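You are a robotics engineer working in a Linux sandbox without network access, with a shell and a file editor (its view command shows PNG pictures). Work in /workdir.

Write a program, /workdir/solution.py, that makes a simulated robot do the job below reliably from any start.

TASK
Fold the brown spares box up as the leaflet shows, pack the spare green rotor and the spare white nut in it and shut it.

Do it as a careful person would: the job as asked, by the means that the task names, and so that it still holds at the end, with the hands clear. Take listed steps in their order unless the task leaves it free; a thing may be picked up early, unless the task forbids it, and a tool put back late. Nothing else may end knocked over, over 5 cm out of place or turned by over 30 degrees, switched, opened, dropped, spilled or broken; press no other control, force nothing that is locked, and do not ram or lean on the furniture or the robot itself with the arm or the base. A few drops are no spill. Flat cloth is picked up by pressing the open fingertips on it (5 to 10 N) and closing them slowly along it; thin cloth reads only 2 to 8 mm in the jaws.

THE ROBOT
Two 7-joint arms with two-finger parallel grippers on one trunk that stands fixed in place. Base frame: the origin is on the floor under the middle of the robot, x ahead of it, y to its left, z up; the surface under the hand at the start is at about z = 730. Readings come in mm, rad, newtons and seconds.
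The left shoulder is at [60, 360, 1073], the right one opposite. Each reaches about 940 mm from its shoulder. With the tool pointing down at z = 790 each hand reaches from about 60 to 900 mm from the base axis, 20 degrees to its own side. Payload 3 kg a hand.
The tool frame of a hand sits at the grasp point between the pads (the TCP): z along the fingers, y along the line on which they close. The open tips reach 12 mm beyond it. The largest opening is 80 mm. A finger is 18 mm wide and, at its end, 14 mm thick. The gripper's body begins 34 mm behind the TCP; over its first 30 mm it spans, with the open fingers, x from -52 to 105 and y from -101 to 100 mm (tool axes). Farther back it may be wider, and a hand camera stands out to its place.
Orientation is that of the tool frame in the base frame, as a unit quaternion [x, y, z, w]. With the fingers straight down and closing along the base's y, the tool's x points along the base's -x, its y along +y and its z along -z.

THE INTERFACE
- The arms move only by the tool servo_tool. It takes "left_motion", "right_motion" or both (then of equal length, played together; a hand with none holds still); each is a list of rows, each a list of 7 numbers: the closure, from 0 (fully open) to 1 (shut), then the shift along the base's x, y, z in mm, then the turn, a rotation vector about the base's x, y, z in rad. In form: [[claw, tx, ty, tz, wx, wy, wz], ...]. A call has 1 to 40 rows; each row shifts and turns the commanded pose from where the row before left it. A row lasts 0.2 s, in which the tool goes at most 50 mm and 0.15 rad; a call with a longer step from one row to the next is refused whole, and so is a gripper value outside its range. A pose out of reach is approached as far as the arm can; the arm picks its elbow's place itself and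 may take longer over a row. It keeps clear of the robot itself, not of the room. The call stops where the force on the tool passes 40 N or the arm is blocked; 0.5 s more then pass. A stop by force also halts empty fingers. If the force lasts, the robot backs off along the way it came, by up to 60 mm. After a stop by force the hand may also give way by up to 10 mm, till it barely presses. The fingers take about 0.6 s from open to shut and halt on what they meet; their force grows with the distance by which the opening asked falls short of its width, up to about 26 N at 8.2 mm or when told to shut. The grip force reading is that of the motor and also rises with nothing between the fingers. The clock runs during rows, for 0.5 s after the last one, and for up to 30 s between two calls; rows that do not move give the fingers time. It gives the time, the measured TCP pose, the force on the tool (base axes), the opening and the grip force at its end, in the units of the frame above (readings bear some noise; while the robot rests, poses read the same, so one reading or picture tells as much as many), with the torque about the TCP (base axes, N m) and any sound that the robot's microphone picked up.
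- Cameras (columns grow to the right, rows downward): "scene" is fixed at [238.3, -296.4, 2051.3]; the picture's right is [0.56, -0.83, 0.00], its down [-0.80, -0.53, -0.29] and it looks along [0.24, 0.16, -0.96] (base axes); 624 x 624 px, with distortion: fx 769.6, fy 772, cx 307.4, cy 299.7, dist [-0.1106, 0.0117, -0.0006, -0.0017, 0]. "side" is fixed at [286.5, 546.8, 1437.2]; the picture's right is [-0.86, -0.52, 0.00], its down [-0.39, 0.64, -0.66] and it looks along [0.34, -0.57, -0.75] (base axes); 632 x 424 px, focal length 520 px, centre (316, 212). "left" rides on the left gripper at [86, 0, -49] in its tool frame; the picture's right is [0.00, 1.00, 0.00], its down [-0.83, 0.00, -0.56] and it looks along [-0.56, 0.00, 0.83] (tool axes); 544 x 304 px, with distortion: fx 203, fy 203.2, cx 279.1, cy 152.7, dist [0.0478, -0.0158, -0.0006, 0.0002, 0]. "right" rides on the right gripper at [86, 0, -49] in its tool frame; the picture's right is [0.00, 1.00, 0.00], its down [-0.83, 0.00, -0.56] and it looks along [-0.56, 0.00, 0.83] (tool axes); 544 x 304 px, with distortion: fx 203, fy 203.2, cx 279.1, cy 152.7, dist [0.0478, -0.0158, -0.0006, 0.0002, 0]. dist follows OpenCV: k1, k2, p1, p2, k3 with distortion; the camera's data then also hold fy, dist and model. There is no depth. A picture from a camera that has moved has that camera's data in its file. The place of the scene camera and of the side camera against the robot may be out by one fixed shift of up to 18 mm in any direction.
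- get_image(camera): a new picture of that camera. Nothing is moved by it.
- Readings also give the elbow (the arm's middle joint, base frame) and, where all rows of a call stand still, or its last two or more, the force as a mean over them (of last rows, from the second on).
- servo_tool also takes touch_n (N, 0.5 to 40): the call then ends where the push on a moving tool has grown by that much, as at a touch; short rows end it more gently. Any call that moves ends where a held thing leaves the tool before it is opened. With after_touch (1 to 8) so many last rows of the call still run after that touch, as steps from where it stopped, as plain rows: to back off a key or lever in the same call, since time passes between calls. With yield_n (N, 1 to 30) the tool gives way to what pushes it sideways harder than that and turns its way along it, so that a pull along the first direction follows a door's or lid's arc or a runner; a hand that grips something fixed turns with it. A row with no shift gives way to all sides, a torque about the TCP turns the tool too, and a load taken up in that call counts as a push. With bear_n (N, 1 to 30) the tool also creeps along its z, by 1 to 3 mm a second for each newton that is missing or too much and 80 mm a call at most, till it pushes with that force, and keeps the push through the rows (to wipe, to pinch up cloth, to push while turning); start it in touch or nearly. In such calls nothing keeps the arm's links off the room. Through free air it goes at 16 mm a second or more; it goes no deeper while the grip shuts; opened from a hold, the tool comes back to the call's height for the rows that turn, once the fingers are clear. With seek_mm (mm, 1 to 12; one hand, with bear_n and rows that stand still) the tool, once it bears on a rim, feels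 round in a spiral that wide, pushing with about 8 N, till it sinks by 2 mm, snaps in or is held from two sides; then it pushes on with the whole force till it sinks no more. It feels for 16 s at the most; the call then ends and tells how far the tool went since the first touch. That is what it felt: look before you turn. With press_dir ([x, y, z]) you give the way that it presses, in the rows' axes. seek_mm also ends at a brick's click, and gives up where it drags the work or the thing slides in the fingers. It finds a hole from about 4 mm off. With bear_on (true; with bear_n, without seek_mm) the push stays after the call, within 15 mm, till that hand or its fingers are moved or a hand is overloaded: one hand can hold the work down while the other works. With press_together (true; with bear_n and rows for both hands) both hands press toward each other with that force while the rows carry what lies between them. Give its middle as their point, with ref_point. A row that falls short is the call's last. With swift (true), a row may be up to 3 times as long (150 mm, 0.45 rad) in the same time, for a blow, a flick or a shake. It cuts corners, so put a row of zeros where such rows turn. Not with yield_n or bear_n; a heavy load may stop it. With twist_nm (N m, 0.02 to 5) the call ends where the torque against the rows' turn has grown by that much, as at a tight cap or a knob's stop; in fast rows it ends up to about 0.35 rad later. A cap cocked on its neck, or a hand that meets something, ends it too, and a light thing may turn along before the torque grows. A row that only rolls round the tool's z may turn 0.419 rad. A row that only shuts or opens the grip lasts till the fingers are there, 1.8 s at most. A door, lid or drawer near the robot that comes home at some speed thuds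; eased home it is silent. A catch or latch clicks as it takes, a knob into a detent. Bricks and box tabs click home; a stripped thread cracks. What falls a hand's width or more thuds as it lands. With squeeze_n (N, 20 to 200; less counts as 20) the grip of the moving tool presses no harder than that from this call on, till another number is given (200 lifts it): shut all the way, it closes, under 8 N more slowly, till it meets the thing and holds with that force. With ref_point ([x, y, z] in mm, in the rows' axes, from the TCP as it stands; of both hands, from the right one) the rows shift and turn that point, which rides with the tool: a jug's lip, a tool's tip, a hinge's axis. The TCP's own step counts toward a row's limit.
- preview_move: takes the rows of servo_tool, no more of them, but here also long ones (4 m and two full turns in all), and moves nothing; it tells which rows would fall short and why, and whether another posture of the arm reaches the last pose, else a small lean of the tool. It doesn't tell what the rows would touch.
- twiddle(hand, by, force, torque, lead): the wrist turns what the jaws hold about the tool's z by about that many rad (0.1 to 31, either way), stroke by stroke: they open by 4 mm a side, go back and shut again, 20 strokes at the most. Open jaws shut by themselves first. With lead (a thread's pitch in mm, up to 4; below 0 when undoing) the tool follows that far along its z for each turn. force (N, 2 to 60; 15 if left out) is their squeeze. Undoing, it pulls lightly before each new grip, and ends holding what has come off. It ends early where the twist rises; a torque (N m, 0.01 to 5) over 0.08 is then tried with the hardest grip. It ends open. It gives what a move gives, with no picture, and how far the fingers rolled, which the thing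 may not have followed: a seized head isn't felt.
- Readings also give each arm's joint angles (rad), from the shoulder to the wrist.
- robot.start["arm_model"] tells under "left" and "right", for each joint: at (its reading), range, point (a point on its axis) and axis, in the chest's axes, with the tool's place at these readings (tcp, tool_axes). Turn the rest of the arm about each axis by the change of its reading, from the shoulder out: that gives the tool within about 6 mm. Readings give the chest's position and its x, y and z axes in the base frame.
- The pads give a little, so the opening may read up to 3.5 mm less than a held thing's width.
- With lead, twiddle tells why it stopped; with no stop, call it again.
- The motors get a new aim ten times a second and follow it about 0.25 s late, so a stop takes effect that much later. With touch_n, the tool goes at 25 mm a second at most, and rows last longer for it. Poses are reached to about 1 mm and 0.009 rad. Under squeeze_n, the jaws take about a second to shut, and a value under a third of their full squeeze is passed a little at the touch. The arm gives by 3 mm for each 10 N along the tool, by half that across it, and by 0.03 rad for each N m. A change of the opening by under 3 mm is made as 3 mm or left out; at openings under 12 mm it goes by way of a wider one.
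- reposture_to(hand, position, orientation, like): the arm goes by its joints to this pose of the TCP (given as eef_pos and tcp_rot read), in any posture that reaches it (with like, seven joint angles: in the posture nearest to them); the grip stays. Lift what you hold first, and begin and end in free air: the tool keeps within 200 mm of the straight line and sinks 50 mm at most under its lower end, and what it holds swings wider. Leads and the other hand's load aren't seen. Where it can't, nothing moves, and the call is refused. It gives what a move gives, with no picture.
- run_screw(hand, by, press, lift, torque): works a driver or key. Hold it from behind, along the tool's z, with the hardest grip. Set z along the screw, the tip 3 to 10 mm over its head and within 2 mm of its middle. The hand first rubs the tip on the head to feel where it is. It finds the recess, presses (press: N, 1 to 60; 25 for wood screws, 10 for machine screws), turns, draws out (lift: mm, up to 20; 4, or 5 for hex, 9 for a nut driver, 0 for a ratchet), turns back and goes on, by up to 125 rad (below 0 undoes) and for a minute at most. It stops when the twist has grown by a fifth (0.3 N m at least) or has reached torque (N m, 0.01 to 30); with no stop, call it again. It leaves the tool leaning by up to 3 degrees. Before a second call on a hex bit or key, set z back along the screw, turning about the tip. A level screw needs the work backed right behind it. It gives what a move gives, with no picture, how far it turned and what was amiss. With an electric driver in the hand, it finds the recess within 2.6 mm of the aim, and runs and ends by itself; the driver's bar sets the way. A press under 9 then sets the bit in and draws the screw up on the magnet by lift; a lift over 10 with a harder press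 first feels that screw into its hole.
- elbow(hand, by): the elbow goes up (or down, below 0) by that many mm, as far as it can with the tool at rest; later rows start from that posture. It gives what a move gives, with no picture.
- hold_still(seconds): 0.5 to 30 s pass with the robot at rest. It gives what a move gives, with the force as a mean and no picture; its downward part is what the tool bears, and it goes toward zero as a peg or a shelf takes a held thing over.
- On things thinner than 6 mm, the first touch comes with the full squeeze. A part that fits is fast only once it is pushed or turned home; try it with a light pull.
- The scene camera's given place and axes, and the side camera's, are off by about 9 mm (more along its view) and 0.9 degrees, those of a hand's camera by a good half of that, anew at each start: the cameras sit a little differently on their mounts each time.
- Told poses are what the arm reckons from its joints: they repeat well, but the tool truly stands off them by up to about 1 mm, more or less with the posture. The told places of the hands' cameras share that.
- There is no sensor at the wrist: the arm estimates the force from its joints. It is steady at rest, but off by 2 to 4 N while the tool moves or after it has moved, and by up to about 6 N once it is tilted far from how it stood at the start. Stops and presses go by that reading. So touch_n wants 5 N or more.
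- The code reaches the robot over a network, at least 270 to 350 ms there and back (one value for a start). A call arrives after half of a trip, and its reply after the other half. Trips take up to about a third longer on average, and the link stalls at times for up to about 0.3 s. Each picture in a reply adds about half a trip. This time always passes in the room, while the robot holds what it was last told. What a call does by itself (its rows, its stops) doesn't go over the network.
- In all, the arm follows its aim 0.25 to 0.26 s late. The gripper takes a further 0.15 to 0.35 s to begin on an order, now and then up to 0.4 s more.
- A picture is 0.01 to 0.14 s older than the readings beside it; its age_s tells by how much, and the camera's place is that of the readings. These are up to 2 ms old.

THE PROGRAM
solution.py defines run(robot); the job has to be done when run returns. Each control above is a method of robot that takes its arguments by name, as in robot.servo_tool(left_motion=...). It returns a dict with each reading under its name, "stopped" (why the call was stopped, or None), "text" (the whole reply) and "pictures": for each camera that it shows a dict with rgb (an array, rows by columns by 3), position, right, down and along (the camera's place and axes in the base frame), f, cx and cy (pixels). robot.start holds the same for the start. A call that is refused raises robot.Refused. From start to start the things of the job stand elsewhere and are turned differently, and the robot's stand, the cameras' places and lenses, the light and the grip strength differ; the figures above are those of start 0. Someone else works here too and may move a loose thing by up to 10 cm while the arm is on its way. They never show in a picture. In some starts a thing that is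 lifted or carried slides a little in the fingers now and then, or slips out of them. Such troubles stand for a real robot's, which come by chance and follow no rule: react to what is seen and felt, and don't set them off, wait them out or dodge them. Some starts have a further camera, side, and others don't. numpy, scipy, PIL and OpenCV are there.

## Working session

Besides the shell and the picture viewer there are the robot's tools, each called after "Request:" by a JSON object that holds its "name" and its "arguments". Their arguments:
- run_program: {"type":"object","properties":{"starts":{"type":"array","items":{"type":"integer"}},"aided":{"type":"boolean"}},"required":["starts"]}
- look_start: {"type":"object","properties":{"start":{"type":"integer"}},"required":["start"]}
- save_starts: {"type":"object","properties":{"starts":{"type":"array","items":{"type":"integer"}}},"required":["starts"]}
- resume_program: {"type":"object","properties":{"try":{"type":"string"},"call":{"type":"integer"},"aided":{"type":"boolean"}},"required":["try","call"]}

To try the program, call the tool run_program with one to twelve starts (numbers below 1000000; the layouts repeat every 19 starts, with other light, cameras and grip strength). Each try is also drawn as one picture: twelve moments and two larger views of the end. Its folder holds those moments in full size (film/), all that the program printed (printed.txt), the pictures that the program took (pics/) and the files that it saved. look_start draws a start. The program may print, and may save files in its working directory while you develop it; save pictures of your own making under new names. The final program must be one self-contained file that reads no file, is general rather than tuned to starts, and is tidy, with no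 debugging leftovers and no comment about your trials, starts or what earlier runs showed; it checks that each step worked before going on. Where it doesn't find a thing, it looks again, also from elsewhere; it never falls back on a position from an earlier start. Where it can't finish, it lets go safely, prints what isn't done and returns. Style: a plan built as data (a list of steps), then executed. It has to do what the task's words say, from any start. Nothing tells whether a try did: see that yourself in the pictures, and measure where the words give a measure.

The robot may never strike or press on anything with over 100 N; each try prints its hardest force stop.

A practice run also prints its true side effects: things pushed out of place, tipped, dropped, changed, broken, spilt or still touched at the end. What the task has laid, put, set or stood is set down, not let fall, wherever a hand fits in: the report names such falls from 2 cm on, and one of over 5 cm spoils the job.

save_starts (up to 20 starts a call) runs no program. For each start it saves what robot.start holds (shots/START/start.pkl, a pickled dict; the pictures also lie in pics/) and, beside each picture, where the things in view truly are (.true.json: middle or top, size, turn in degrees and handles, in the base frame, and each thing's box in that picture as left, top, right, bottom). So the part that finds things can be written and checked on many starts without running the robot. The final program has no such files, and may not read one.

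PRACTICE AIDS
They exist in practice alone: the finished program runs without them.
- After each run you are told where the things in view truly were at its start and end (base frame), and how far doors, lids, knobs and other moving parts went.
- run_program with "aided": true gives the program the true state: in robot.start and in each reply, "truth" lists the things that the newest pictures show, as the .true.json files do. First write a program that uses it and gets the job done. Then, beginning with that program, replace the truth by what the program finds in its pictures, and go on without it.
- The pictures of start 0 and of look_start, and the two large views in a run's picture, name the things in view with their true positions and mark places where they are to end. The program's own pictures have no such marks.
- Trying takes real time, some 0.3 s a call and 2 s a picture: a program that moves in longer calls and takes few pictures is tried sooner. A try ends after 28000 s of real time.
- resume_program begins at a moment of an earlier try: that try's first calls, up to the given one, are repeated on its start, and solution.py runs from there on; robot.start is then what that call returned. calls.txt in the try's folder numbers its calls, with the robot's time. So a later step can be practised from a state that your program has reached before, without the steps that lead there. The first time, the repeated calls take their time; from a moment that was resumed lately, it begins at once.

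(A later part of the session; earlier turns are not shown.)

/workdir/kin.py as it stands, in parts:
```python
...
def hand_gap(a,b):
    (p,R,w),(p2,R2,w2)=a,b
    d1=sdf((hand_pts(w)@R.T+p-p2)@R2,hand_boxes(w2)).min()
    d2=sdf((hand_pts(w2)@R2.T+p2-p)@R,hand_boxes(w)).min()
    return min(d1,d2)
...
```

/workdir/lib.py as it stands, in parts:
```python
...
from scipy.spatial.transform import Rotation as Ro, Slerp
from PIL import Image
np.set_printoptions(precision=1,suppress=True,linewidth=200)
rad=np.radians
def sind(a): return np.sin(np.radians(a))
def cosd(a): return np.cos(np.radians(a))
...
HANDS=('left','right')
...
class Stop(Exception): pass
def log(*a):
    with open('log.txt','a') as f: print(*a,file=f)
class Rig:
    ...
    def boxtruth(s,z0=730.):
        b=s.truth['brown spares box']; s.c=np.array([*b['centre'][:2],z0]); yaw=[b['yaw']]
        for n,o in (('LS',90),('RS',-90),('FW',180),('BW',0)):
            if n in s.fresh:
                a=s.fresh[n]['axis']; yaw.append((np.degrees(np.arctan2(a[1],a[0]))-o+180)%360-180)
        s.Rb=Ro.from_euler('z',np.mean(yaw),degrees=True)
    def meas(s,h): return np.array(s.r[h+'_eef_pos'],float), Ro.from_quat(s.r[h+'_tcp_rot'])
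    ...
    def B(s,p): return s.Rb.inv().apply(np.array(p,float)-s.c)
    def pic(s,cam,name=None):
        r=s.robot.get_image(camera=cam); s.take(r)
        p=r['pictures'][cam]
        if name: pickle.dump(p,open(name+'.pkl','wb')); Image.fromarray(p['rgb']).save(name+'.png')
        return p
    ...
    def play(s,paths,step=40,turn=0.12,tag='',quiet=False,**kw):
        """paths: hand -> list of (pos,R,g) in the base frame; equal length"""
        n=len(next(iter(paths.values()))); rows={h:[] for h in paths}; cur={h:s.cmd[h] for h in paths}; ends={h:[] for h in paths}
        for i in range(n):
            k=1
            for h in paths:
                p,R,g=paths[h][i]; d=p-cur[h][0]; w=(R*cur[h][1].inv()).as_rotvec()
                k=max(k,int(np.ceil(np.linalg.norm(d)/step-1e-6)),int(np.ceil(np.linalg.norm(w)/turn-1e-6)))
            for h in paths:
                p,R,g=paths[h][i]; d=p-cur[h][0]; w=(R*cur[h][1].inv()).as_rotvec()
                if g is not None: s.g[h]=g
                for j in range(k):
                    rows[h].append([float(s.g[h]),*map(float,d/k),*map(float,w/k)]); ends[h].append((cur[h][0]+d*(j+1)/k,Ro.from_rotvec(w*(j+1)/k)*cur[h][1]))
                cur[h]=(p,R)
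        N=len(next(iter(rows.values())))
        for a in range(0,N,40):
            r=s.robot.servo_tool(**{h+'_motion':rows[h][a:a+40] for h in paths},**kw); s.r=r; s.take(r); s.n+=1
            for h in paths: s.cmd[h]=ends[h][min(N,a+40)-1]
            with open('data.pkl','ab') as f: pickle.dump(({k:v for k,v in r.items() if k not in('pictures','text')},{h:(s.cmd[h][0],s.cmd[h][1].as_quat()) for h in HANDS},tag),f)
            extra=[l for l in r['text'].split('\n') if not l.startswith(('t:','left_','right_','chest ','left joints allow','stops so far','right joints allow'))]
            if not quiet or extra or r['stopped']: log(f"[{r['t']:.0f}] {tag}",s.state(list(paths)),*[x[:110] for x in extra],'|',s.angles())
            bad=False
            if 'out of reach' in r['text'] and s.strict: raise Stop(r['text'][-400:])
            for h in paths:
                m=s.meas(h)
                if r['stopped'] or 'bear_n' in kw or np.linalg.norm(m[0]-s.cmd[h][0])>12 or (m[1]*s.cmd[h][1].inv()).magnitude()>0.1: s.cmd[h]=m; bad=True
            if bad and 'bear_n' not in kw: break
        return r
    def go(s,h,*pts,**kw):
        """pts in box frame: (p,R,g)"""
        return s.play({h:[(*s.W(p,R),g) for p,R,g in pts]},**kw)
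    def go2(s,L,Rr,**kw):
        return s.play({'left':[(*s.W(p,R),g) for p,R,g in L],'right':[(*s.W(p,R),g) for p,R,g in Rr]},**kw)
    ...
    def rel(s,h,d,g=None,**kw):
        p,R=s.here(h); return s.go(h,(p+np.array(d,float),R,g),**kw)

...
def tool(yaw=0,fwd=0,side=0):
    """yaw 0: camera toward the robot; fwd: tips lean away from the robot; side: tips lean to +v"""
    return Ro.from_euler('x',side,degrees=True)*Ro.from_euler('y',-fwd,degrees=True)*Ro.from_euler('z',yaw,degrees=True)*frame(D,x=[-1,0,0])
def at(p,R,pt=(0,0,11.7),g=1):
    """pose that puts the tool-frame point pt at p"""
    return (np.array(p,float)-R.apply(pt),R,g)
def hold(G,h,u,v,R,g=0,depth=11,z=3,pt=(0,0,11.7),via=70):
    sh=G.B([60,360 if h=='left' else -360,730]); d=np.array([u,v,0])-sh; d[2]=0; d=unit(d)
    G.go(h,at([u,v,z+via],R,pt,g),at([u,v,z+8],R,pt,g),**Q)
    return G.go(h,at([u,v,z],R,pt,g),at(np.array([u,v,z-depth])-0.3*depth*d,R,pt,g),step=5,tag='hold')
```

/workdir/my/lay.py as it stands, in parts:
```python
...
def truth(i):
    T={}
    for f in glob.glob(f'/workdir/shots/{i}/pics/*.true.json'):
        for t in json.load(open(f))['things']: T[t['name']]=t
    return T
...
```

Request:
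{"name": "run_program", "arguments": {"starts": [0], "aided": true}}

```text
start 0: the program ran to its end; ended at 68 s after 30 calls; force stops 3, the hardest at 47 N; side effects: none; picture: runs/020_start0/film.png
truly, at the start (base frame, mm): brown spares box middle [541.0, -29.0, 731.0], turned -7.0 degrees; spare green rotor middle [562.0, -396.0, 746.0], turned -139.0 degrees; brown spares box inside top [541.0, -27.0, 733.0], turned -7.0 degrees; spare white nut middle [550.0, -301.0, 743.0], turned -169.0 degrees; brown spares box right side middle [661.0, -43.0, 731.0], turned to 0.0 degrees (shut 90.0, open 0.0); brown spares box right back ear middle [674.0, 69.0, 731.0], turned to 0.0 degrees (shut 90.0, open 0.0); brown spares box back wall middle [554.0, 83.0, 731.0], turned to -0.0 degrees (shut 90.0, open 0.0); brown spares box right front ear middle [647.0, -157.0, 731.0], turned to -0.0 degrees (shut 90.0, open 0.0); brown spares box front wall middle [528.0, -142.0, 731.0], turned to -0.0 degrees (shut 90.0, open 0.0); brown spares box wall top middle [525.0, -169.0, 731.0], turned to -0.0 degrees (shut 90.0, open 0.0); brown spares box left side middle [421.0, -15.0, 731.0], turned to 0.0 degrees (shut 90.0, open 0.0); brown spares box right lid wing middle [677.0, 181.0, 731.0], turned to 0.0 degrees (shut 90.0, open 0.0); spares box leaflet middle [903.0, -4.0, 863.0], turned -87.0 degrees; brown spares box lid middle [567.0, 191.0, 731.0], turned to 0.0 degrees (shut 90.0, open 0.0); brown spares box inner wall middle [521.0, -196.0, 731.0], turned to 0.0 degrees (shut 90.0, open 0.0); brown spares box left back ear middle [435.0, 97.0, 731.0], turned to 0.0 degrees (shut 90.0, open 0.0)
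truly, at the end (base frame, mm): brown spares box middle [542.0, -26.0, 732.0], turned -6.0 degrees; spare green rotor middle [562.0, -396.0, 746.0], turned -139.0 degrees; brown spares box inside top [542.0, -25.0, 733.0], turned -6.0 degrees; spare white nut middle [550.0, -301.0, 743.0], turned -169.0 degrees; brown spares box right front ear middle [649.0, -154.0, 732.0], turned to -0.0 degrees (shut 90.0, open 0.0); brown spares box left front ear middle [409.0, -127.0, 732.0], turned to 0.0 degrees (shut 90.0, open 0.0); brown spares box left side middle [422.0, -13.0, 732.0], turned to 0.0 degrees (shut 90.0, open 0.0); brown spares box right side middle [662.0, -40.0, 732.0], turned to -0.0 degrees (shut 90.0, open 0.0); brown spares box front wall middle [529.0, -139.0, 732.0], turned to 0.0 degrees (shut 90.0, open 0.0); brown spares box wall top middle [526.0, -166.0, 732.0], turned to -0.0 degrees (shut 90.0, open 0.0); brown spares box inner wall middle [523.0, -193.0, 732.0], turned to -0.0 degrees (shut 90.0, open 0.0); brown spares box left back ear middle [435.0, 99.0, 732.0], turned to 0.0 degrees (shut 90.0, open 0.0); grey tray middle [562.0, -362.0, 735.0], turned -169.0 degrees; brown spares box right back ear middle [675.0, 72.0, 732.0], turned to 0.1 degrees (shut 90.0, open 0.0); spares box leaflet middle [903.0, -4.0, 863.0], turned -87.0 degrees; brown spares box back wall middle [555.0, 86.0, 732.0], turned to -0.0 degrees (shut 90.0, open 0.0)
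truly, parts that move: brown spares box right side turns from 90 (shut) to 0 (open) degrees: 0 at the start, 0 to 0 on the way, -0 at the end; brown spares box right back ear turns from 90 (shut) to 0 (open) degrees: 0 at the start, 0 to 0.1 on the way, 0.1 at the end; brown spares box back wall turns from 90 (shut) to 0 (open) degrees: -0 at the start, -0 to -0 on the way, -0 at the end; brown spares box right front ear turns from 90 (shut) to 0 (open) degrees: -0 at the start, -0 to -0 on the way, -0 at the end; brown spares box front wall turns from 90 (shut) to 0 (open) degrees: -0 at the start, -0 to -0 on the way, 0 at the end; brown spares box wall top turns from 90 (shut) to 0 (open) degrees: -0 at the start, -0 to -0 on the way, -0 at the end; brown spares box left side turns from 90 (shut) to 0 (open) degrees: 0 at the start, 0 to 0 on the way, 0 at the end; brown spares box right lid wing turns from 90 (shut) to 0 (open) degrees: 0 at the start, 0 to 0 on the way, 0 at the end
```

```bash
cd /workdir; C=260 my/L
```

```text
/workdir/runs/020_start0
[9] hold  L [84.4 29.4 14.1] e[ 2.3 -2.1 10.4] F[-3.6 -0.7 19.5] T[50 -2 13] w80.0 f0 |  box=[0 0 1] y-7 t0
[14]   R [ 115.4 -168.4   13. ] e[-0.6 -1.4  0.8] F[-0.1 -1.8 -1.6] T[ 3 -3  7] w0.0 f21 |  box=[0 0 1] y-7 t0
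[16]   R [ 116.6 -164.5   12.3] e[ 0.6 -8.   0.1] F[ -0.6 -16.6  -1.2] T[ 69 -16  16] w0.0 f20 |  box=[1 1 1] y-7 t0
[18]   R [ 116.4 -141.9   53.7] e[ 0.4 -1.9  0. ] F[ 3.6 -1.4 -4.7] T[ -3   5 -58] w0.0 f21 |  box=[1 2 1] y-7 t0
[19]   R [ 115.3 -174.9  112.4] e[-0.7 -0.9  0.7] F[ 0.8 -0.7 -3.8] T[ 17   5 -21] w0.0 f20 |  box=[1 1 1] y-7 t0
[24] hold  L [-84.9  29.7  14.4] e[ 2.8 -2.2 10.7] F[-1.6  0.3 23.7] T[48  9 11] w80.0 f0 |  box=[0 0 1] y-7 t0
[28]   R [-116.6 -167.8   12.4] e[-0.6 -0.8  0.2] F[-1.7 -3.2 -1.5] T[ 32 -22   8] w0.0 f20 |  box=[1 0 1] y-7 t0
[30]   R [-116.9 -164.7   12.2] e[-0.9 -8.2  0. ] F[ -1.5 -22.1   0.2] T[ 84 -38   6] w0.0 f21 |  box=[1 1 1] y-7 t0
[32]   R [-117.5 -141.7   52.7] e[-1.5 -1.8 -1. ] F[-4.  -1.  -4.2] T[-22 -27   9] w0.0 f20 |  box=[2 2 1] y-6 t0
[34]   R [-117.1 -175.3  111.5] e[-1.1 -1.3 -0.2] F[-1.4 -0.4 -2.4] T[-15   3 -17] w0.0 f21 |  box=[2 2 1] y-6 t0
[36]   L [-91.5  27.3  64.2] e[ 63.5 147.3  -7.5] F[0.1 1.1 0.3] T[ 2  3 10] w40.1 f0 R [-108.5 -174.3  111.7] e[-263.5  -54.3   40. ] F[-0.9 -1.1 -1.5] T[  5   4 -13] w0.0 f20 stopped in row 2 (left hand): the force on the tool passed its limit at 40 N (the r
[39]   L [-90.8  21.9  55.8] e[ 68.2 141.9  39.1] F[-4.  -2.1  1.1] T[ 29 -34  -7] w0.0 f20 R [ -85.5 -175.4  100.3] e[-244.5  -55.4   83.6] F[-3.7  2.  -0.8] T[-11 -26  -8] w7.2 f0 stopped in row 3 (right hand): the force on the tool passed its limit at 47 N 
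[42] u140  L [-87.9  15.7  44.6] e[30.3 60.6  7.2] F[-1.7 -1.1 -0.3] T[ 27 -15  -5] w0.0 f20 R [ -56.9 -174.1   87.3] e[-81.8 -24.7  26.3] F[-1.1 -1.1 -3. ] T[  0 -20  11] w0.0 f0 stopped in row 14 (right hand): the force on the tool passed its limit at 42 N (
[51] u136  L [-120.4  -55.5   28.8] e[-1.6  2.2 -0.7] F[-0.2 -0.4  0.2] T[21  3  0] w0.0 f20 R [  52.5 -145.9   47.7] e[ 0.2 -1.1 -1.4] F[-0.1  0.1 -2.3] T[-3  0 10] w0.0 f0 |  box=[0 0 2] y-6 t0
[59] u136  L [-144.3 -110.1   16.8] e[0.7 9.9 0.1] F[-3.  -1.2  0.7] T[ 17 -15  -1] w0.0 f20 R [ 145.5 -121.9   14.8] e[ 0.5 -1.9 -1.9] F[-2.1  0.1 -0.2] T[-19 -28  22] w0.0 f0 |  box=[1 0 2] y-6 t0
[60] u132  L [-140.7 -110.7   19.6] e[ 0.3  9.3 -0.1] F[-2.8 -1.5  0.4] T[ 21 -15  -3] w0.0 f19 R [ 141.7 -121.7   17.2] e[ 0.7 -1.7 -2.5] F[-1.2  0.6 -1.5] T[-11 -28   0] w0.0 f0 |  box=[0 0 2] y-6 t0
[62] u126  L [-134.3 -110.3   25.9] e[0.7 9.7 0.2] F[-2.4 -1.5 -0.3] T[ 23 -16  -8] w0.0 f19 R [ 135.7 -122.3   23.1] e[ 0.7 -2.3 -2.6] F[-1.8  0.  -2.8] T[ -1 -10   7] w0.0 f0 |  box=[0 0 2] y-6 t0
[63] u120  L [-128.4 -110.8   32. ] e[0.6 9.2 0.3] F[-2.7  0.   0.3] T[  2 -25 -10] w0.0 f20 R [ 129.1 -122.2   28.8] e[ 0.1 -2.2 -2.9] F[-0.4  0.6 -2.4] T[-9 -2 12] w0.0 f0 |  box=[0 0 2] y-6 t0
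[65] u113  L [-121.7 -110.8   37.1] e[0.3 9.2 0.4] F[-1.6 -0.5 -0.1] T[-4 -7 -7] w0.0 f20 R [ 122.6 -122.3   34.3] e[ 0.6 -2.3 -2.4] F[-1.3  1.3 -1.9] T[-3 -9 -1] w0.0 f0 |  box=[0 0 2] y-6 t0
[68] u150  L [-158.  -110.5   36.9] e[1.  9.5 0.2] F[-2.4 -2.4 -0.3] T[ 47 -17  -5] w0.0 f19 R [ 158.9 -121.8   33.9] e[-0.1 -1.8 -2.8] F[-0.6 -0.5 -3.2] T[-14  -9   6] w0.0 f0 |  box=[0 0 2] y-6 t0
```

```bash
cd /workdir; python3 - <<'E'
s=open('lib.py').read()
s=s.replace("from PIL import Image","from PIL import Image\nfrom kin import hand_gap,hand_pts,Arm")
s=s.replace("""        N=len(next(iter(rows.values())))
""","""        N=len(next(iter(rows.values())))
        for a in range(N):
            S=[(*(ends[h][a] if h in paths else s.cmd[h]),80*(1-(rows[h][a][0] if h in paths else s.g[h]))) for h in HANDS]
            if np.linalg.norm(S[0][0]-S[1][0])<300:
                gap=hand_gap(*[(p,R.as_matrix(),w) for p,R,w in S])
                if gap<2: raise Stop(f'hands meet {gap:.0f} at {s.B(S[0][0])} {s.B(S[1][0])}')
""")
open('lib.py','w').write(s)
E
cat > solution.py <<'E'
import sys; sys.path.insert(0,'/workdir')
from lib import *
def run(robot):
    G=Rig(robot); G.boxtruth()
    R=tool()
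    G.go('left',([-165,200,250],R,0),**Q)
    G.pic('scene'); G.boxtruth()
    for sg in (-1,1):
        hold(G,'left',sg*80,80,R)
        def P(v,z): return ([sg*116,v-14,z+11.7],R,1)
        G.go('right',P(-153,100),P(-153,8),**Q)
        G.go('right',P(-153,0.5),step=4)
        dl=4
        G.go('right',P(-146.5+dl,0.5),step=2)
        G.go('right',*[P(-86-(60.5-dl)*cosd(a),0.5+(60.5-dl)*sind(a)+min(a/5,1.5)) for a in (6,14,22,30,38,45)],step=10)
        G.go('right',P(-160,42),P(-160,100))
        G.rel('left',[0,0,60],**Q); G.boxtruth()
    RL=tool(0,15,-15)
    G.go2([at([-170,0,100],RL),at([-158,-115,60],RL)],[at([155,-150,100],R),at([155,-120,60],R)],**Q)
    G.pic('scene'); G.pic('side')
    RL=tool(0,0,-10)
    def PL(u,z,v=-120): return at([-u,v,z+2],RL,(-9,0,11.7))
    def PR(u,z,v=-120): return ([u+9,v,z+11.7],R,1)
    G.go2([PL(150,5)],[PR(150,5)],step=20)
    for u,z in ((140,5),(136,5),(132,8),(126,14),(120,20),(113,25),(150,25)):
        G.go2([PL(u,z)],[PR(u,z)],step=3,tag=f'u{u}')
E
```

```text
(no output)
```

Request:
{"name": "run_program", "arguments": {"starts": [0], "aided": true}}

```text
start 0: the program ran to its end; ended at 53 s after 29 calls; force stops 1, the hardest at 40 N; side effects: none; picture: runs/021_start0/film.png
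truly, at the start (base frame, mm): brown spares box middle [541.0, -29.0, 731.0], turned -7.0 degrees; spare green rotor middle [562.0, -396.0, 746.0], turned -139.0 degrees; brown spares box inside top [541.0, -27.0, 733.0], turned -7.0 degrees; spare white nut middle [550.0, -301.0, 743.0], turned -169.0 degrees; brown spares box right side middle [661.0, -43.0, 731.0], turned to 0.0 degrees (shut 90.0, open 0.0); brown spares box right back ear middle [674.0, 69.0, 731.0], turned to 0.0 degrees (shut 90.0, open 0.0); brown spares box back wall middle [554.0, 83.0, 731.0], turned to -0.0 degrees (shut 90.0, open 0.0); brown spares box right front ear middle [647.0, -157.0, 731.0], turned to -0.0 degrees (shut 90.0, open 0.0); brown spares box front wall middle [528.0, -142.0, 731.0], turned to -0.0 degrees (shut 90.0, open 0.0); brown spares box wall top middle [525.0, -169.0, 731.0], turned to -0.0 degrees (shut 90.0, open 0.0); brown spares box left side middle [421.0, -15.0, 731.0], turned to 0.0 degrees (shut 90.0, open 0.0); brown spares box right lid wing middle [677.0, 181.0, 731.0], turned to 0.0 degrees (shut 90.0, open 0.0); spares box leaflet middle [903.0, -4.0, 863.0], turned -87.0 degrees; brown spares box lid middle [567.0, 191.0, 731.0], turned to 0.0 degrees (shut 90.0, open 0.0); brown spares box inner wall middle [521.0, -196.0, 731.0], turned to 0.0 degrees (shut 90.0, open 0.0); brown spares box left back ear middle [435.0, 97.0, 731.0], turned to 0.0 degrees (shut 90.0, open 0.0)
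truly, at the end (base frame, mm): brown spares box middle [537.0, -22.0, 732.0], turned -8.0 degrees; spare green rotor middle [562.0, -396.0, 746.0], turned -139.0 degrees; brown spares box inside top [538.0, -20.0, 733.0], turned -8.0 degrees; spare white nut middle [550.0, -301.0, 743.0], turned -169.0 degrees; brown spares box left front ear middle [402.0, -119.0, 732.0], turned to 0.2 degrees (shut 90.0, open 0.0); brown spares box right front ear middle [641.0, -153.0, 734.0], turned to 5.0 degrees (shut 90.0, open 0.0); brown spares box left side middle [418.0, -5.0, 732.0], turned to 0.0 degrees (shut 90.0, open 0.0); brown spares box right side middle [657.0, -39.0, 732.0], turned to 0.1 degrees (shut 90.0, open 0.0); brown spares box front wall middle [522.0, -134.0, 732.0], turned to 0.0 degrees (shut 90.0, open 0.0); brown spares box wall top middle [518.0, -161.0, 732.0], turned to -0.0 degrees (shut 90.0, open 0.0); brown spares box inner wall middle [514.0, -188.0, 732.0], turned to -0.0 degrees (shut 90.0, open 0.0); grey tray middle [562.0, -362.0, 735.0], turned -169.0 degrees; brown spares box right back ear middle [672.0, 73.0, 732.0], turned to 0.0 degrees (shut 90.0, open 0.0); brown spares box left back ear middle [434.0, 106.0, 732.0], turned to 0.0 degrees (shut 90.0, open 0.0); spares box leaflet middle [903.0, -4.0, 863.0], turned -87.0 degrees; brown spares box back wall middle [553.0, 90.0, 731.0], turned to -0.0 degrees (shut 90.0, open 0.0)
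truly, parts that move: brown spares box right side turns from 90 (shut) to 0 (open) degrees: 0 at the start, 0 to 0.1 on the way, 0.1 at the end; brown spares box right back ear turns from 90 (shut) to 0 (open) degrees: 0 at the start, 0 to 0 on the way, 0 at the end; brown spares box back wall turns from 90 (shut) to 0 (open) degrees: -0 at the start, -0 to -0 on the way, -0 at the end; brown spares box right front ear turns from 90 (shut) to 0 (open) degrees: -0 at the start, -0 to 5 on the way, 5 at the end; brown spares box front wall turns from 90 (shut) to 0 (open) degrees: -0 at the start, -0 to -0 on the way, 0 at the end; brown spares box wall top turns from 90 (shut) to 0 (open) degrees: -0 at the start, -0 to -0 on the way, -0 at the end; brown spares box left side turns from 90 (shut) to 0 (open) degrees: 0 at the start, 0 to 0 on the way, 0 at the end; brown spares box right lid wing turns from 90 (shut) to 0 (open) degrees: 0 at the start, 0 to 0 on the way, 0 at the end
```

```bash
cd /workdir; C=260 my/L
```

```text
/workdir/runs/021_start0
[9] hold  L [-79.5  79.6  14.3] e[ 3.4 -2.  10.6] F[-3.1 -1.5 22. ] T[44 -1 15] w80.0 f0 |  box=[0 0 2] y-7 t0
[14]   R [-115.9 -166.7   12.4] e[0.1 0.3 0.2] F[-0.6 -0.9 -2.9] T[ 12 -20  -1] w10.1 f0 stopped in row 2 (right hand): the force on the tool passed its limit at 40 N (the readings are from after the |  box=[0 0 2] y-7 t0
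[16]   R [-115.6 -156.2   12.6] e[0.4 0.3 0.4] F[-0.9 -1.4 -3.4] T[ 2 -9  5] w0.0 f0 |  box=[1 3 2] y-7 t0
[18]   R [-115.6 -140.4   53.2] e[ 0.4 -0.4 -0.5] F[-2.3  0.2 -3.6] T[-10 -37  -4] w0.0 f0 | LF=1 box=[1 3 2] y-7 t0
[19]   R [-116.1 -174.1  111.6] e[-0.1 -0.1 -0.1] F[-0.   0.3 -2.8] T[ -5   7 -12] w0.0 f0 | LF=1 box=[1 3 2] y-7 t0
[24] hold  L [80.2 78.6 14.7] e[ 3.3 -2.7 11. ] F[-1.6 -0.6  2.3] T[15 -8  8] w80.0 f0 | LF=1 box=[0 0 1] y-7 t0
[28]   R [ 117. -167.   12.] e[ 1.  -0.  -0.2] F[-2.  -0.7 -2.2] T[  5 -25   6] w0.0 f0 |  box=[1 0 1] y-7 t0
[30]   R [ 116.5 -157.1   12.3] e[ 0.5 -0.6  0.1] F[ 0.7 -2.7 -3.6] T[ -3 -11  13] w0.0 f0 |  box=[1 2 1] y-7 t0
[32]   R [ 116.2 -139.7   53.1] e[ 0.2  0.2 -0.6] F[-1.9  1.  -2.2] T[-25 -22  -3] w0.0 f0 | RF=4 box=[1 3 1] y-7 t0
[34]   R [ 116.  -174.3  111.3] e[-0.  -0.3 -0.4] F[-0.9 -1.4 -2.5] T[ -8   3 -14] w0.0 f0 | RF=4 box=[1 3 2] y-7 t0
[41]   L [-155.7 -120.9   29.8] e[ 3.3 -2.9 11.3] F[-0.6 -0.1 -0.1] T[-8 -8  5] w0.0 f20 R [ 159.2 -120.1   16.3] e[ 0.2 -0.1 -0.4] F[-1.6 -0.8 -3.5] T[  3 -13   5] w0.0 f0 | LF=1 RF=4 box=[0 0 2] y-7 t0
[42] u140  L [-149.4 -117.7   17.5] e[-0.4  0.3 -1. ] F[-1.3 -1.3  1.1] T[ 21 -10   4] w0.0 f20 R [ 149.7 -120.3   16.8] e[ 0.7 -0.3  0.1] F[-1.1 -0.2 -3.2] T[-13 -24   9] w0.0 f0 | RF=4 box=[-1  0  2] y-7 t0
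[44] u136  L [-144.9 -117.    16.8] e[ 0.1  0.9 -1.7] F[-0.9 -2.1  0.5] T[19 -5  2] w0.0 f21 R [ 145.1 -120.4   16.5] e[ 0.1 -0.4 -0.2] F[ 0.  -0.2 -3.1] T[-5  4  2] w0.0 f0 | RF=4 box=[-4  1  2] y-8 t0
[45] u132  L [-140.9 -117.9   20.5] e[ 0.1  0.1 -1. ] F[-1.5 -2.2 -0.4] T[14 -3  0] w0.0 f20 R [ 141.4 -120.8   19.5] e[ 0.4 -0.8 -0.2] F[ 1.6  0.1 -4.6] T[-15  18  -8] w0.0 f0 | RF=5 box=[-6  0  2] y-8 t0
[46] u126  L [-135.  -116.8   26. ] e[ 0.   1.1 -1.5] F[-1.3 -1.7  0.4] T[19 -2 -2] w0.0 f20 R [ 135.4 -120.8   25.6] e[ 0.4 -0.8 -0.1] F[ 0.3  0.3 -4.2] T[-1  1 -2] w0.0 f0 | RF=5 box=[-6  0  2] y-8 t0
[48] u120  L [-129.4 -117.1   32.6] e[-0.4  0.9 -0.9] F[-0.2 -1.6 -1.3] T[ 19  -1 -12] w0.0 f20 R [ 129.3 -121.2   31.4] e[ 0.3 -1.2 -0.3] F[-1.   2.  -3.9] T[-17 -14   5] w0.0 f0 | RF=5 box=[-6  0  2] y-8 t0
[49] u113  L [-122.4 -117.6   37.2] e[-0.4  0.3 -1.3] F[-0.4 -0.7 -0.9] T[ 4 -2 -2] w0.0 f20 R [ 122.9 -121.2   36.4] e[ 0.9 -1.2 -0.3] F[ 0.9  0.1 -2.1] T[  7  13 -15] w0.0 f0 | RF=5 box=[-6  0  2] y-8 t0
[53] u150  L [-158.3 -117.8   37.3] e[ 0.7  0.2 -1.2] F[-1.9 -1.3 -0.6] T[ 26 -13   7] w0.0 f20 R [ 158.5 -120.4   36.3] e[-0.5 -0.4 -0.4] F[-1.4 -1.2 -3.1] T[ 6 -6 -4] w0.0 f0 | RF=5 box=[-6  0  2] y-8 t0
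```

```bash
cd /workdir; python3 - <<'E'
s=open('lib.py').read()
s=s.replace("""            for h in paths:
                m=s.meas(h)
                if r['stopped'] or""","""            if r['stopped'] and 'limit' in r['stopped']:
                for h in HANDS: s.cmd[h]=s.meas(h)
            for h in paths:
                m=s.meas(h)
                if r['stopped'] or""").replace("np.linalg.norm(m[0]-s.cmd[h][0])>12","np.linalg.norm(m[0]-s.cmd[h][0])>20")
open('lib.py','w').write(s)
E
cat > solution.py <<'E'
import sys; sys.path.insert(0,'/workdir')
from lib import *
def run(robot):
    G=Rig(robot); G.boxtruth()
    R=tool()
    G.go('left',([-165,200,250],R,0),**Q)
    G.pic('scene'); G.boxtruth()
    G.go('right',at([-116,-175,60],R),**Q)
    for g in (1,0.92):
        n=0
        for i in range(12):
            p=np.array([-116+i%3,-170-i//3,0])
            G.go('right',at(p+[0,0,8],R,g=0.7),at(p+[0,0,8],R,g=g),at(p+[0,0,8],R,g=g),at(p+[0,0,8],R,g=g),at(p+[0,0,8],R,g=g),**Q)
            r=G.go('right',at(p+[0,0,0.5],R,g=g),at(p+[0,0,-1],R,g=g),at(p+[0,3,-1],R,g=g),step=4,quiet=i>0)
            n+=bool(r['stopped'])
        log('g',g,'stops',n)
    G.rel('right',[0,0,60],**Q)
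    for sg in (-1,1):
        hold(G,'left',sg*80,80,R)
        def P(v,z): return ([sg*116,v-16,z+11.7],R,0.92)
        G.go('right',P(-153,100),P(-153,8),**Q)
        G.go('right',P(-153,0.5),step=4)
        dl=5
        G.go('right',P(-146.5+dl,0.5),step=2)
        G.go('right',*[P(-86-(60.5-dl)*cosd(a),0.5+(60.5-dl)*sind(a)+min(a/5,1.5)) for a in (6,14,22,30,38,45)],step=10)
        G.go('right',P(-160,42),P(-160,100))
        G.rel('left',[0,0,60],**Q); G.boxtruth()
E
```

```text
(no output)
```

Request:
{"name": "run_program", "arguments": {"starts": [0], "aided": true}}

```text
start 0: the program ran to its end; ended at 133 s after 68 calls; force stops 11, the hardest at 40 N; side effects: none; picture: runs/022_start0/film.png
truly, at the start (base frame, mm): brown spares box middle [541.0, -29.0, 731.0], turned -7.0 degrees; spare green rotor middle [562.0, -396.0, 746.0], turned -139.0 degrees; brown spares box inside top [541.0, -27.0, 733.0], turned -7.0 degrees; spare white nut middle [550.0, -301.0, 743.0], turned -169.0 degrees; brown spares box right side middle [661.0, -43.0, 731.0], turned to 0.0 degrees (shut 90.0, open 0.0); brown spares box right back ear middle [674.0, 69.0, 731.0], turned to 0.0 degrees (shut 90.0, open 0.0); brown spares box back wall middle [554.0, 83.0, 731.0], turned to -0.0 degrees (shut 90.0, open 0.0); brown spares box right front ear middle [647.0, -157.0, 731.0], turned to -0.0 degrees (shut 90.0, open 0.0); brown spares box front wall middle [528.0, -142.0, 731.0], turned to -0.0 degrees (shut 90.0, open 0.0); brown spares box wall top middle [525.0, -169.0, 731.0], turned to -0.0 degrees (shut 90.0, open 0.0); brown spares box left side middle [421.0, -15.0, 731.0], turned to 0.0 degrees (shut 90.0, open 0.0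); brown spares box right lid wing middle [677.0, 181.0, 731.0], turned to 0.0 degrees (shut 90.0, open 0.0); spares box leaflet middle [903.0, -4.0, 863.0], turned -87.0 degrees; brown spares box lid middle [567.0, 191.0, 731.0], turned to 0.0 degrees (shut 90.0, open 0.0); brown spares box inner wall middle [521.0, -196.0, 731.0], turned to 0.0 degrees (shut 90.0, open 0.0); brown spares box left back ear middle [435.0, 97.0, 731.0], turned to 0.0 degrees (shut 90.0, open 0.0)
truly, at the end (base frame, mm): brown spares box middle [542.0, -24.0, 732.0], turned -7.0 degrees; spare green rotor middle [562.0, -396.0, 746.0], turned -139.0 degrees; brown spares box inside top [542.0, -22.0, 733.0], turned -7.0 degrees; spare white nut middle [550.0, -301.0, 743.0], turned -169.0 degrees; brown spares box right back ear middle [675.0, 73.0, 732.0], turned to 0.0 degrees (shut 90.0, open 0.0); brown spares box back wall middle [556.0, 88.0, 731.0], turned to -0.0 degrees (shut 90.0, open 0.0); brown spares box right side middle [662.0, -39.0, 732.0], turned to 0.5 degrees (shut 90.0, open 0.0); brown spares box right front ear middle [648.0, -151.0, 741.0], turned to 19.0 degrees (shut 90.0, open 0.0); brown spares box inner wall middle [522.0, -190.0, 732.0], turned to -0.0 degrees (shut 90.0, open 0.0); brown spares box right lid wing middle [679.0, 185.0, 732.0], turned to 0.0 degrees (shut 90.0, open 0.0); brown spares box wall top middle [525.0, -164.0, 732.0], turned to -0.0 degrees (shut 90.0, open 0.0); brown spares box front wall middle [528.0, -137.0, 732.0], turned to 0.0 degrees (shut 90.0, open 0.0); brown spares box lid middle [569.0, 195.0, 731.0], turned to 0.0 degrees (shut 90.0, open 0.0); grey tray middle [562.0, -362.0, 735.0], turned -169.0 degrees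; brown spares box left back ear middle [436.0, 102.0, 732.0], turned to 0.0 degrees (shut 90.0, open 0.0); brown spares box left side middle [422.0, -9.0, 732.0], turned to 0.0 degrees (shut 90.0, open 0.0)
truly, parts that move: brown spares box right side turns from 90 (shut) to 0 (open) degrees: 0 at the start, 0 to 0.5 on the way, 0.5 at the end; brown spares box right back ear turns from 90 (shut) to 0 (open) degrees: 0 at the start, 0 to 0 on the way, 0 at the end; brown spares box back wall turns from 90 (shut) to 0 (open) degrees: -0 at the start, -0 to -0 on the way, -0 at the end; brown spares box right front ear turns from 90 (shut) to 0 (open) degrees: -0 at the start, -0 to 46.3 on the way, 19 at the end; brown spares box front wall turns from 90 (shut) to 0 (open) degrees: -0 at the start, -0 to -0 on the way, 0 at the end; brown spares box wall top turns from 90 (shut) to 0 (open) degrees: -0 at the start, -0 to -0 on the way, -0 at the end; brown spares box left side turns from 90 (shut) to 0 (open) degrees: 0 at the start, 0 to 0 on the way, 0 at the end; brown spares box right lid wing turns from 90 (shut) to 0 (open) degrees: 0 at the start, 0 to 0 on the way, 0 at the end
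```

```bash
cd /workdir; C=200 my/L
```

```text
/workdir/runs/022_start0
[11]   R [-116.5 -167.6   12.1] e[-0.5 -0.6  1.4] F[-1.1 -0.5 -2.8] T[  2 -26   0] w0.0 f21 stopped in row 4 (right hand): the force on the tool passed its limit at 40 N (the readings are from after t
[31]   R [-114.1 -172.2   12.2] e[-0.1 -4.2  1.5] F[-1.6 -2.5 -2.5] T[ 34 -24   0] w10.1 f0 stopped in row 4 (right hand): the force on the tool passed its limit at 40 N (the readings are from after t
[35]   R [-115.4 -171.8   12.1] e[ 0.6 -2.8  1.4] F[-0.4  0.6 -2.7] T[-24  -5  10] w0.0 f0 stopped in row 4 (right hand): the force on the tool passed its limit at 40 N (the readings are from after th
[39]   R [-114.6 -172.    12.3] e[ 0.4 -3.   1.6] F[-1.4  0.7 -0.3] T[-11 -17   6] w2.7 f0 stopped in row 4 (right hand): the force on the tool passed its limit at 40 N (the readings are from after th
[43]   R [-113.4 -171.4   12.1] e[ 0.6 -2.4  1.4] F[-1.4 -0.7 -2.6] T[ -7 -31  14] w0.0 f21 stopped in row 4 (right hand): the force on the tool passed its limit at 40 N (the readings are from after t
[48]   R [-115.7 -172.8   12.3] e[ 0.3 -2.8  1.6] F[-0.5 -1.6 -3.2] T[ 19 -18  15] w7.4 f4 stopped in row 4 (right hand): the force on the tool passed its limit at 40 N (the readings are from after th
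[51]   R [-114.9 -172.1   12.2] e[ 0.1 -2.1  1.5] F[ 0.9  0.1 -1.9] T[-5  4  8] w10.1 f2 stopped in row 4 (right hand): the force on the tool passed its limit at 40 N (the readings are from after the 
g 1 stops 7
[59]   R [-115.6 -168.5   12.1] e[ 0.4 -1.5  1.4] F[ 0.2 -0.1 -0.3] T[-28 -26  23] w6.3 f1 |  box=[0 0 1] y-7 t0
[74]   R [-114.9 -170.9   12.1] e[ 0.1 -2.9  1.4] F[-0.8 -0.3 -2.2] T[ 22 -23   7] w6.8 f0 stopped in row 4 (right hand): the force on the tool passed its limit at 40 N (the readings are from after th
[79]   R [-114.2 -171.2   12.1] e[-0.2 -3.2  1.4] F[ 0.   0.6 -2.2] T[-15 -15   1] w5.5 f0 stopped in row 4 (right hand): the force on the tool passed its limit at 40 N (the readings are from after th
[90]   R [-114.5 -170.1   12.2] e[-0.5 -1.1  1.5] F[-1.2 -1.1 -1.4] T[  2 -21   4] w5.5 f0 stopped in row 4 (right hand): the force on the tool passed its limit at 40 N (the readings are from after th
[103]   R [-112.9 -173.1   11.9] e[ 1.1 -3.1  1.2] F[-1.6 -1.3  2.5] T[ 9  7 -7] w6.5 f0 stopped in row 4 (right hand): the force on the tool passed its limit at 40 N (the readings are from after the 
g 0.92 stops 4
[108] hold  L [-79.8  80.4  14.4] e[ 3.1 -1.3 10.7] F[-3.4 -0.6 23.1] T[34 -2 18] w80.0 f0 | LF=1 box=[2 4 2] y-7 t0
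[111]   R [-116.4 -169.    12. ] e[-0.4  0.  -0.2] F[ 0.9 -0.7 -1. ] T[-5 13 14] w6.5 f0 | LF=1 box=[2 4 2] y-7 t0
[113]   R [-116.7 -158.2   12.1] e[-0.7 -0.7 -0.1] F[-0.4 -3.4 -2.2] T[21 -7  5] w6.3 f0 | LF=1 box=[2 4 2] y-7 t0
[115]   R [-117.  -142.    53.7] e[-1.  -0.7  0.8] F[-2.5 -1.5 -3.7] T[ -6 -18  -6] w6.3 f0 | LF=44 box=[2 4 2] y-7 t0
[117]   R [-117.9 -177.   111. ] e[-1.9 -1.  -0.7] F[-2.2  0.2 -3.5] T[ -8 -25  -4] w6.5 f0 | LF=18 box=[2 4 2] y-7 t0
[122] hold  L [80.1 79.7 14.4] e[ 3.1 -1.5 10.7] F[-4.1 -1.6 20.5] T[28  6 16] w80.0 f0 | LF=18 box=[0 0 2] y-7 t0
[126]   R [ 115.1 -168.5   12.7] e[-0.9  0.5  0.5] F[-1.2  1.  -2.6] T[  0 -27   5] w6.5 f0 |  box=[0 0 2] y-7 t0
[128]   R [ 115.7 -161.    12.1] e[-0.3 -3.5 -0.1] F[ -0.6 -10.5  -2.9] T[  9 -24  -1] w4.9 f0 |  box=[0 1 2] y-7 t0
[130]   R [ 115.6 -143.2   55.3] e[-0.4 -2.   2.4] F[-3.2 -7.   0.4] T[  5 -21 -15] w5.3 f0 | RF=46 box=[1 1 2] y-7 t0
[132]   R [ 114.5 -175.9  111.6] e[-1.5  0.1 -0.1] F[-0.9  0.7 -2.5] T[-19  -5   0] w6.5 f0 | RS=0 RF=19 box=[1 1 2] y-7 t0
```

```bash
cd /workdir; cat > solution.py <<'E'
import sys; sys.path.insert(0,'/workdir')
from lib import *
def run(robot):
    G=Rig(robot); G.boxtruth()
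    R=tool()
    G.go('left',([-165,200,250],R,0),**Q)
    G.pic('scene'); G.boxtruth()
    sg=-1
    hold(G,'left',sg*80,115,R)
    RR=tool(0,0,0)
    def P(v,z): return ([sg*120,v-14,z+11.7],RR,1)
    G.go('right',P(-153,100),P(-153,8),**Q)
    G.go('right',P(-153,1.2),step=4)
    dl=3
    G.go('right',P(-146.5+dl,1.2),step=2)
    G.go('right',*[P(-86-(60.5-dl)*cosd(a),1.2+(60.5-dl)*sind(a)+min(a/5,1.5)) for a in (6,14,22,30,38,45,52,60)],step=10)
    G.go('right',P(-160,50))
    G.go('right',P(-150,12),P(-138,12),P(-125,20),P(-112,30),P(-103,35),step=10,tag='75')
    G.go('right',P(-150,35))
    G.go('right',P(-125,30),P(-87.5,40),step=10,tag='90')
    G.go('right',P(-150,35))
    G.go('right',P(-125,30),P(-87.5,40),step=10,tag='90')
    robot.hold_still(seconds=6)
    G.go('right',P(-150,35))
    G.go('right',P(-125,35),P(-87.5,40),P(-76,40),step=10,tag='105')
    G.go('right',P(-140,40))
    G.go('right',P(-87.5,40),P(-66,38),step=10,tag='120')
    G.go('right',P(-140,40))
    G.go('right',P(-87.5,40),P(-66,38),P(-57,31),step=10,tag='135')
    G.go('right',P(-87.5,40),P(-130,40))
    G.go('right',P(-87.5,40),P(-66,38),P(-57,31),P(-52,21),step=10,tag='150')
    G.go('right',P(-60,35),P(-87.5,40),P(-130,40))
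    robot.hold_still(seconds=10)
    G.go('right',P(-140,40))
E
```

```text
(no output)
```

Request:
{"name": "run_program", "arguments": {"starts": [0], "aided": true}}

```text
start 0: the program crashed; ended at 41 s after 18 calls; force stops 1, the hardest at 48 N; side effects: spares box is still touched; spares box back is still touched; spares box left back ear is still touched; picture: runs/023_start0/film.png
truly, at the start (base frame, mm): brown spares box middle [541.0, -29.0, 731.0], turned -7.0 degrees; spare green rotor middle [562.0, -396.0, 746.0], turned -139.0 degrees; brown spares box inside top [541.0, -27.0, 733.0], turned -7.0 degrees; spare white nut middle [550.0, -301.0, 743.0], turned -169.0 degrees; brown spares box right side middle [661.0, -43.0, 731.0], turned to 0.0 degrees (shut 90.0, open 0.0); brown spares box right back ear middle [674.0, 69.0, 731.0], turned to 0.0 degrees (shut 90.0, open 0.0); brown spares box back wall middle [554.0, 83.0, 731.0], turned to -0.0 degrees (shut 90.0, open 0.0); brown spares box right front ear middle [647.0, -157.0, 731.0], turned to -0.0 degrees (shut 90.0, open 0.0); brown spares box front wall middle [528.0, -142.0, 731.0], turned to -0.0 degrees (shut 90.0, open 0.0); brown spares box wall top middle [525.0, -169.0, 731.0], turned to -0.0 degrees (shut 90.0, open 0.0); brown spares box left side middle [421.0, -15.0, 731.0], turned to 0.0 degrees (shut 90.0, open 0.0); brown spares box right lid wing middle [677.0, 181.0, 731.0], turned to 0.0 degrees (shut 90.0, open 0.0); spares box leaflet middle [903.0, -4.0, 863.0], turned -87.0 degrees; brown spares box lid middle [567.0, 191.0, 731.0], turned to 0.0 degrees (shut 90.0, open 0.0); brown spares box inner wall middle [521.0, -196.0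, 731.0], turned to 0.0 degrees (shut 90.0, open 0.0); brown spares box left back ear middle [435.0, 97.0, 731.0], turned to 0.0 degrees (shut 90.0, open 0.0)
truly, at the end (base frame, mm): brown spares box middle [552.0, 15.0, 732.0], turned -11.0 degrees; spare green rotor middle [562.0, -396.0, 746.0], turned -139.0 degrees; brown spares box inside top [552.0, 17.0, 733.0], turned -11.0 degrees; spare white nut middle [550.0, -301.0, 743.0], turned -169.0 degrees; brown spares box left back ear middle [454.0, 148.0, 732.0], turned to 0.3 degrees (shut 90.0, open 0.0); brown spares box left side middle [433.0, 37.0, 731.0], turned to 0.0 degrees (shut 90.0, open 0.0); brown spares box back wall middle [573.0, 126.0, 731.0], turned to -0.0 degrees (shut 90.0, open 0.0); brown spares box left front ear middle [414.0, -70.0, 749.0], turned to 37.9 degrees (shut 90.0, open 0.0); brown spares box inner wall middle [521.0, -150.0, 732.0], turned to 0.0 degrees (shut 90.0, open 0.0); brown spares box wall top middle [526.0, -123.0, 732.0], turned to 0.0 degrees (shut 90.0, open 0.0); brown spares box front wall middle [531.0, -96.0, 732.0], turned to 0.0 degrees (shut 90.0, open 0.0); brown spares box left lid wing middle [484.0, 256.0, 732.0], turned to 0.4 degrees (shut 90.0, open 0.0); brown spares box lid middle [592.0, 233.0, 731.0], turned to 0.0 degrees (shut 90.0, open 0.0); brown spares box right back ear middle [691.0, 104.0, 732.0], turned to 0.1 degrees (shut 90.0, open 0.0); brown spares box right side middle [671.0, -7.0, 732.0], turned to 0.0 degrees (shut 90.0, open 0.0); brown spares box right lid wing middle [702.0, 216.0, 732.0], turned to 0.1 degrees (shut 90.0, open 0.0)
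truly, parts that move: brown spares box right side turns from 90 (shut) to 0 (open) degrees: 0 at the start, 0 to 0 on the way, 0 at the end; brown spares box right back ear turns from 90 (shut) to 0 (open) degrees: 0 at the start, 0 to 0.1 on the way, 0.1 at the end; brown spares box back wall turns from 90 (shut) to 0 (open) degrees: -0 at the start, -0 to -0 on the way, -0 at the end; brown spares box right front ear turns from 90 (shut) to 0 (open) degrees: -0 at the start, -0 to -0 on the way, 0 at the end; brown spares box front wall turns from 90 (shut) to 0 (open) degrees: -0 at the start, -0 to -0 on the way, 0 at the end; brown spares box wall top turns from 90 (shut) to 0 (open) degrees: -0 at the start, -0 to -0 on the way, 0 at the end; brown spares box left side turns from 90 (shut) to 0 (open) degrees: 0 at the start, 0 to 0 on the way, 0 at the end; brown spares box right lid wing turns from 90 (shut) to 0 (open) degrees: 0 at the start, 0 to 0.1 on the way, 0.1 at the end
Traceback (most recent call last):
  File "solution.py", line 27, in run
    G.go('right',P(-87.5,40),P(-66,38),step=10,tag='120')
    ~~~~^^^^^^^^^^^^^^^^^^^^^^^^^^^^^^^^^^^^^^^^^^^^^^^^^
  File "/workdir/lib.py", line 100, in go
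    return s.play({h:[(*s.W(p,R),g) for p,R,g in pts]},**kw)
           ~~~~~~^^^^^^^^^^^^^^^^^^^^^^^^^^^^^^^^^^^^^^^^^^^
  File "/workdir/lib.py", line 82, in play
    if gap<2: raise Stop(f'hands meet {gap:.0f} at {s.B(S[0][0])} {s.B(S[1][0])}')
              ^^^^^^^^^^^^^^^^^^^^^^^^^^^^^^^^^^^^^^^^^^^^^^^^^^^^^^^^^^^^^^^^^^^^
lib.Stop: hands meet 1 at [-78.6 118.1  14.5] [-120.   -87.2   50.4]
```

```bash
cd /workdir; C=160 my/L
```

```text
/workdir/runs/023_start0
[9] hold  L [-79.9 114.5  14.3] e[ 3.1 -1.9 10.6] F[-2.9 -2.  22.6] T[43 -4  7] w80.0 f0 |  box=[0 0 2] y-7 t0
[13]   R [-120.4 -167.1   13.2] e[-0.4 -0.1  0.3] F[-0.4  0.5 -3.2] T[-11   0 -11] w0.0 f21 |  box=[0 0 2] y-7 t0
[15]   R [-120.2 -159.3   13.2] e[-0.2 -1.8  0.3] F[ 1.2 -2.8 -2.6] T[ -3 -15   3] w0.0 f20 | LF=0 box=[0 0 2] y-7 t0
[18]   R [-120.6 -129.1   65.3] e[-0.6 -0.4  1.1] F[-1.9 -1.9 -2.7] T[  3 -25  -3] w0.0 f21 | LF=61 box=[0 0 2] y-7 t0
[19]   R [-120.2 -174.    62.5] e[-0.2  0.   0.8] F[-1.5  1.8 -3.5] T[-25  -4  10] w0.0 f21 | LF=27 box=[0 0 2] y-7 t0
[22] 75  R [-120.5 -117.    52.4] e[-0.5  0.   5.7] F[-4.8 -5.7 11.4] T[ 33 -49 -10] w0.0 f20 | LF=75 box=[0 0 2] y-7 t0
[23]   R [-120.7 -163.7   47.2] e[-0.7  0.3  0.5] F[-0.7 -0.9 -2.8] T[14 -1 -8] w0.0 f21 | LF=36 box=[0 0 2] y-7 t0
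[25] 90  R [-120.  -132.7   51. ] e[  0.  -31.2  -0.7] F[-2.8  1.1 -2.5] T[-22 -33  10] w0.8 f0 stopped in row 6 (right hand): the force on the tool passed its 
[26]   R [-120.  -164.3   46.9] e[-0.  -0.3  0.2] F[-0.6  0.8 -2.3] T[-1 -2 -9] w0.0 f0 | LF=38 LW=0 box=[0 6 2] y-8 t0
[28] 90  R [-120.8 -101.5   51.7] e[-0.8 -0.   0. ] F[-1.7 -2.5 -3.6] T[ 34 -24  -6] w0.0 f0 | LF=68 box=[ 2 18  2] y-9 t0
[37]   R [-120.5 -164.8   46.5] e[-0.5 -0.8 -0.2] F[ 0.3 -0.5 -3.6] T[ 8 11 -5] w0.0 f0 | LF=38 box=[ 2 18  2] y-9 t0
[39] 105  R [-120.7  -90.6   52.4] e[-0.7 -0.6  0.7] F[-2.6 -5.3  3.2] T[ -8 -24  -5] w0.0 f0 | LF=43 box=[ 6 45  2] y-11 t0
[40]   R [-120.6 -154.4   51.3] e[-0.6 -0.4 -0.4] F[-1.6 -0.3 -5.2] T[  3 -10  -3] w0.0 f0 | LF=38 box=[ 6 45  2] y-11 t0
```

```bash
cd /workdir; cat > solution.py <<'E'
import sys; sys.path.insert(0,'/workdir')
from lib import *
def run(robot):
    G=Rig(robot); G.boxtruth()
    R=tool()
    G.go('left',([-165,200,250],R,0),**Q)
    G.pic('scene'); G.boxtruth()
    hold(G,'left',-20,130,R)
    RR=tool(0,0,0)
    def P(v,z): return ([120,v-14,z+11.7],RR,1)
    G.go('right',P(-153,100),P(-153,8),**Q)
    G.go('right',P(-153,1.2),step=4)
    dl=3
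    G.go('right',P(-146.5+dl,1.2),step=2)
    G.go('right',*[P(-86-(60.5-dl)*cosd(a),1.2+(60.5-dl)*sind(a)+min(a/5,1.5)) for a in (6,14,22,30,38,45,52,60,68)],step=10)
    G.go('right',P(-160,50))
    RR=tool(90,0,0)
    def P(v,z): return ([120,v-9,z+11.7],RR,1)
    G.go('right',P(-160,50),**Q)
    def arc(a0,a1,r=45):
        o=[]
        for a in np.arange(a0,a1+1,7.5):
            if a<=90: o.append(P(-86-60*cosd(a)-1.5*sind(a),max(8,60*sind(a)-15)))
            else: o.append(P(-86-r*cosd(a)-1.5*sind(a),1.4+r*sind(a)-1.5*cosd(a)))
        return o
    for a1 in (90,105,120,135,150,165,172.5):
        a0=7.5*int(G.truth['RF']['now']/7.5)
        pts=arc(a0-7.5,a1)
        G.go('right',*pts,step=10,tag=f'{a1}')
        G.go('right',*pts[::-1][1:],step=10)
E
```

```text
(no output)
```

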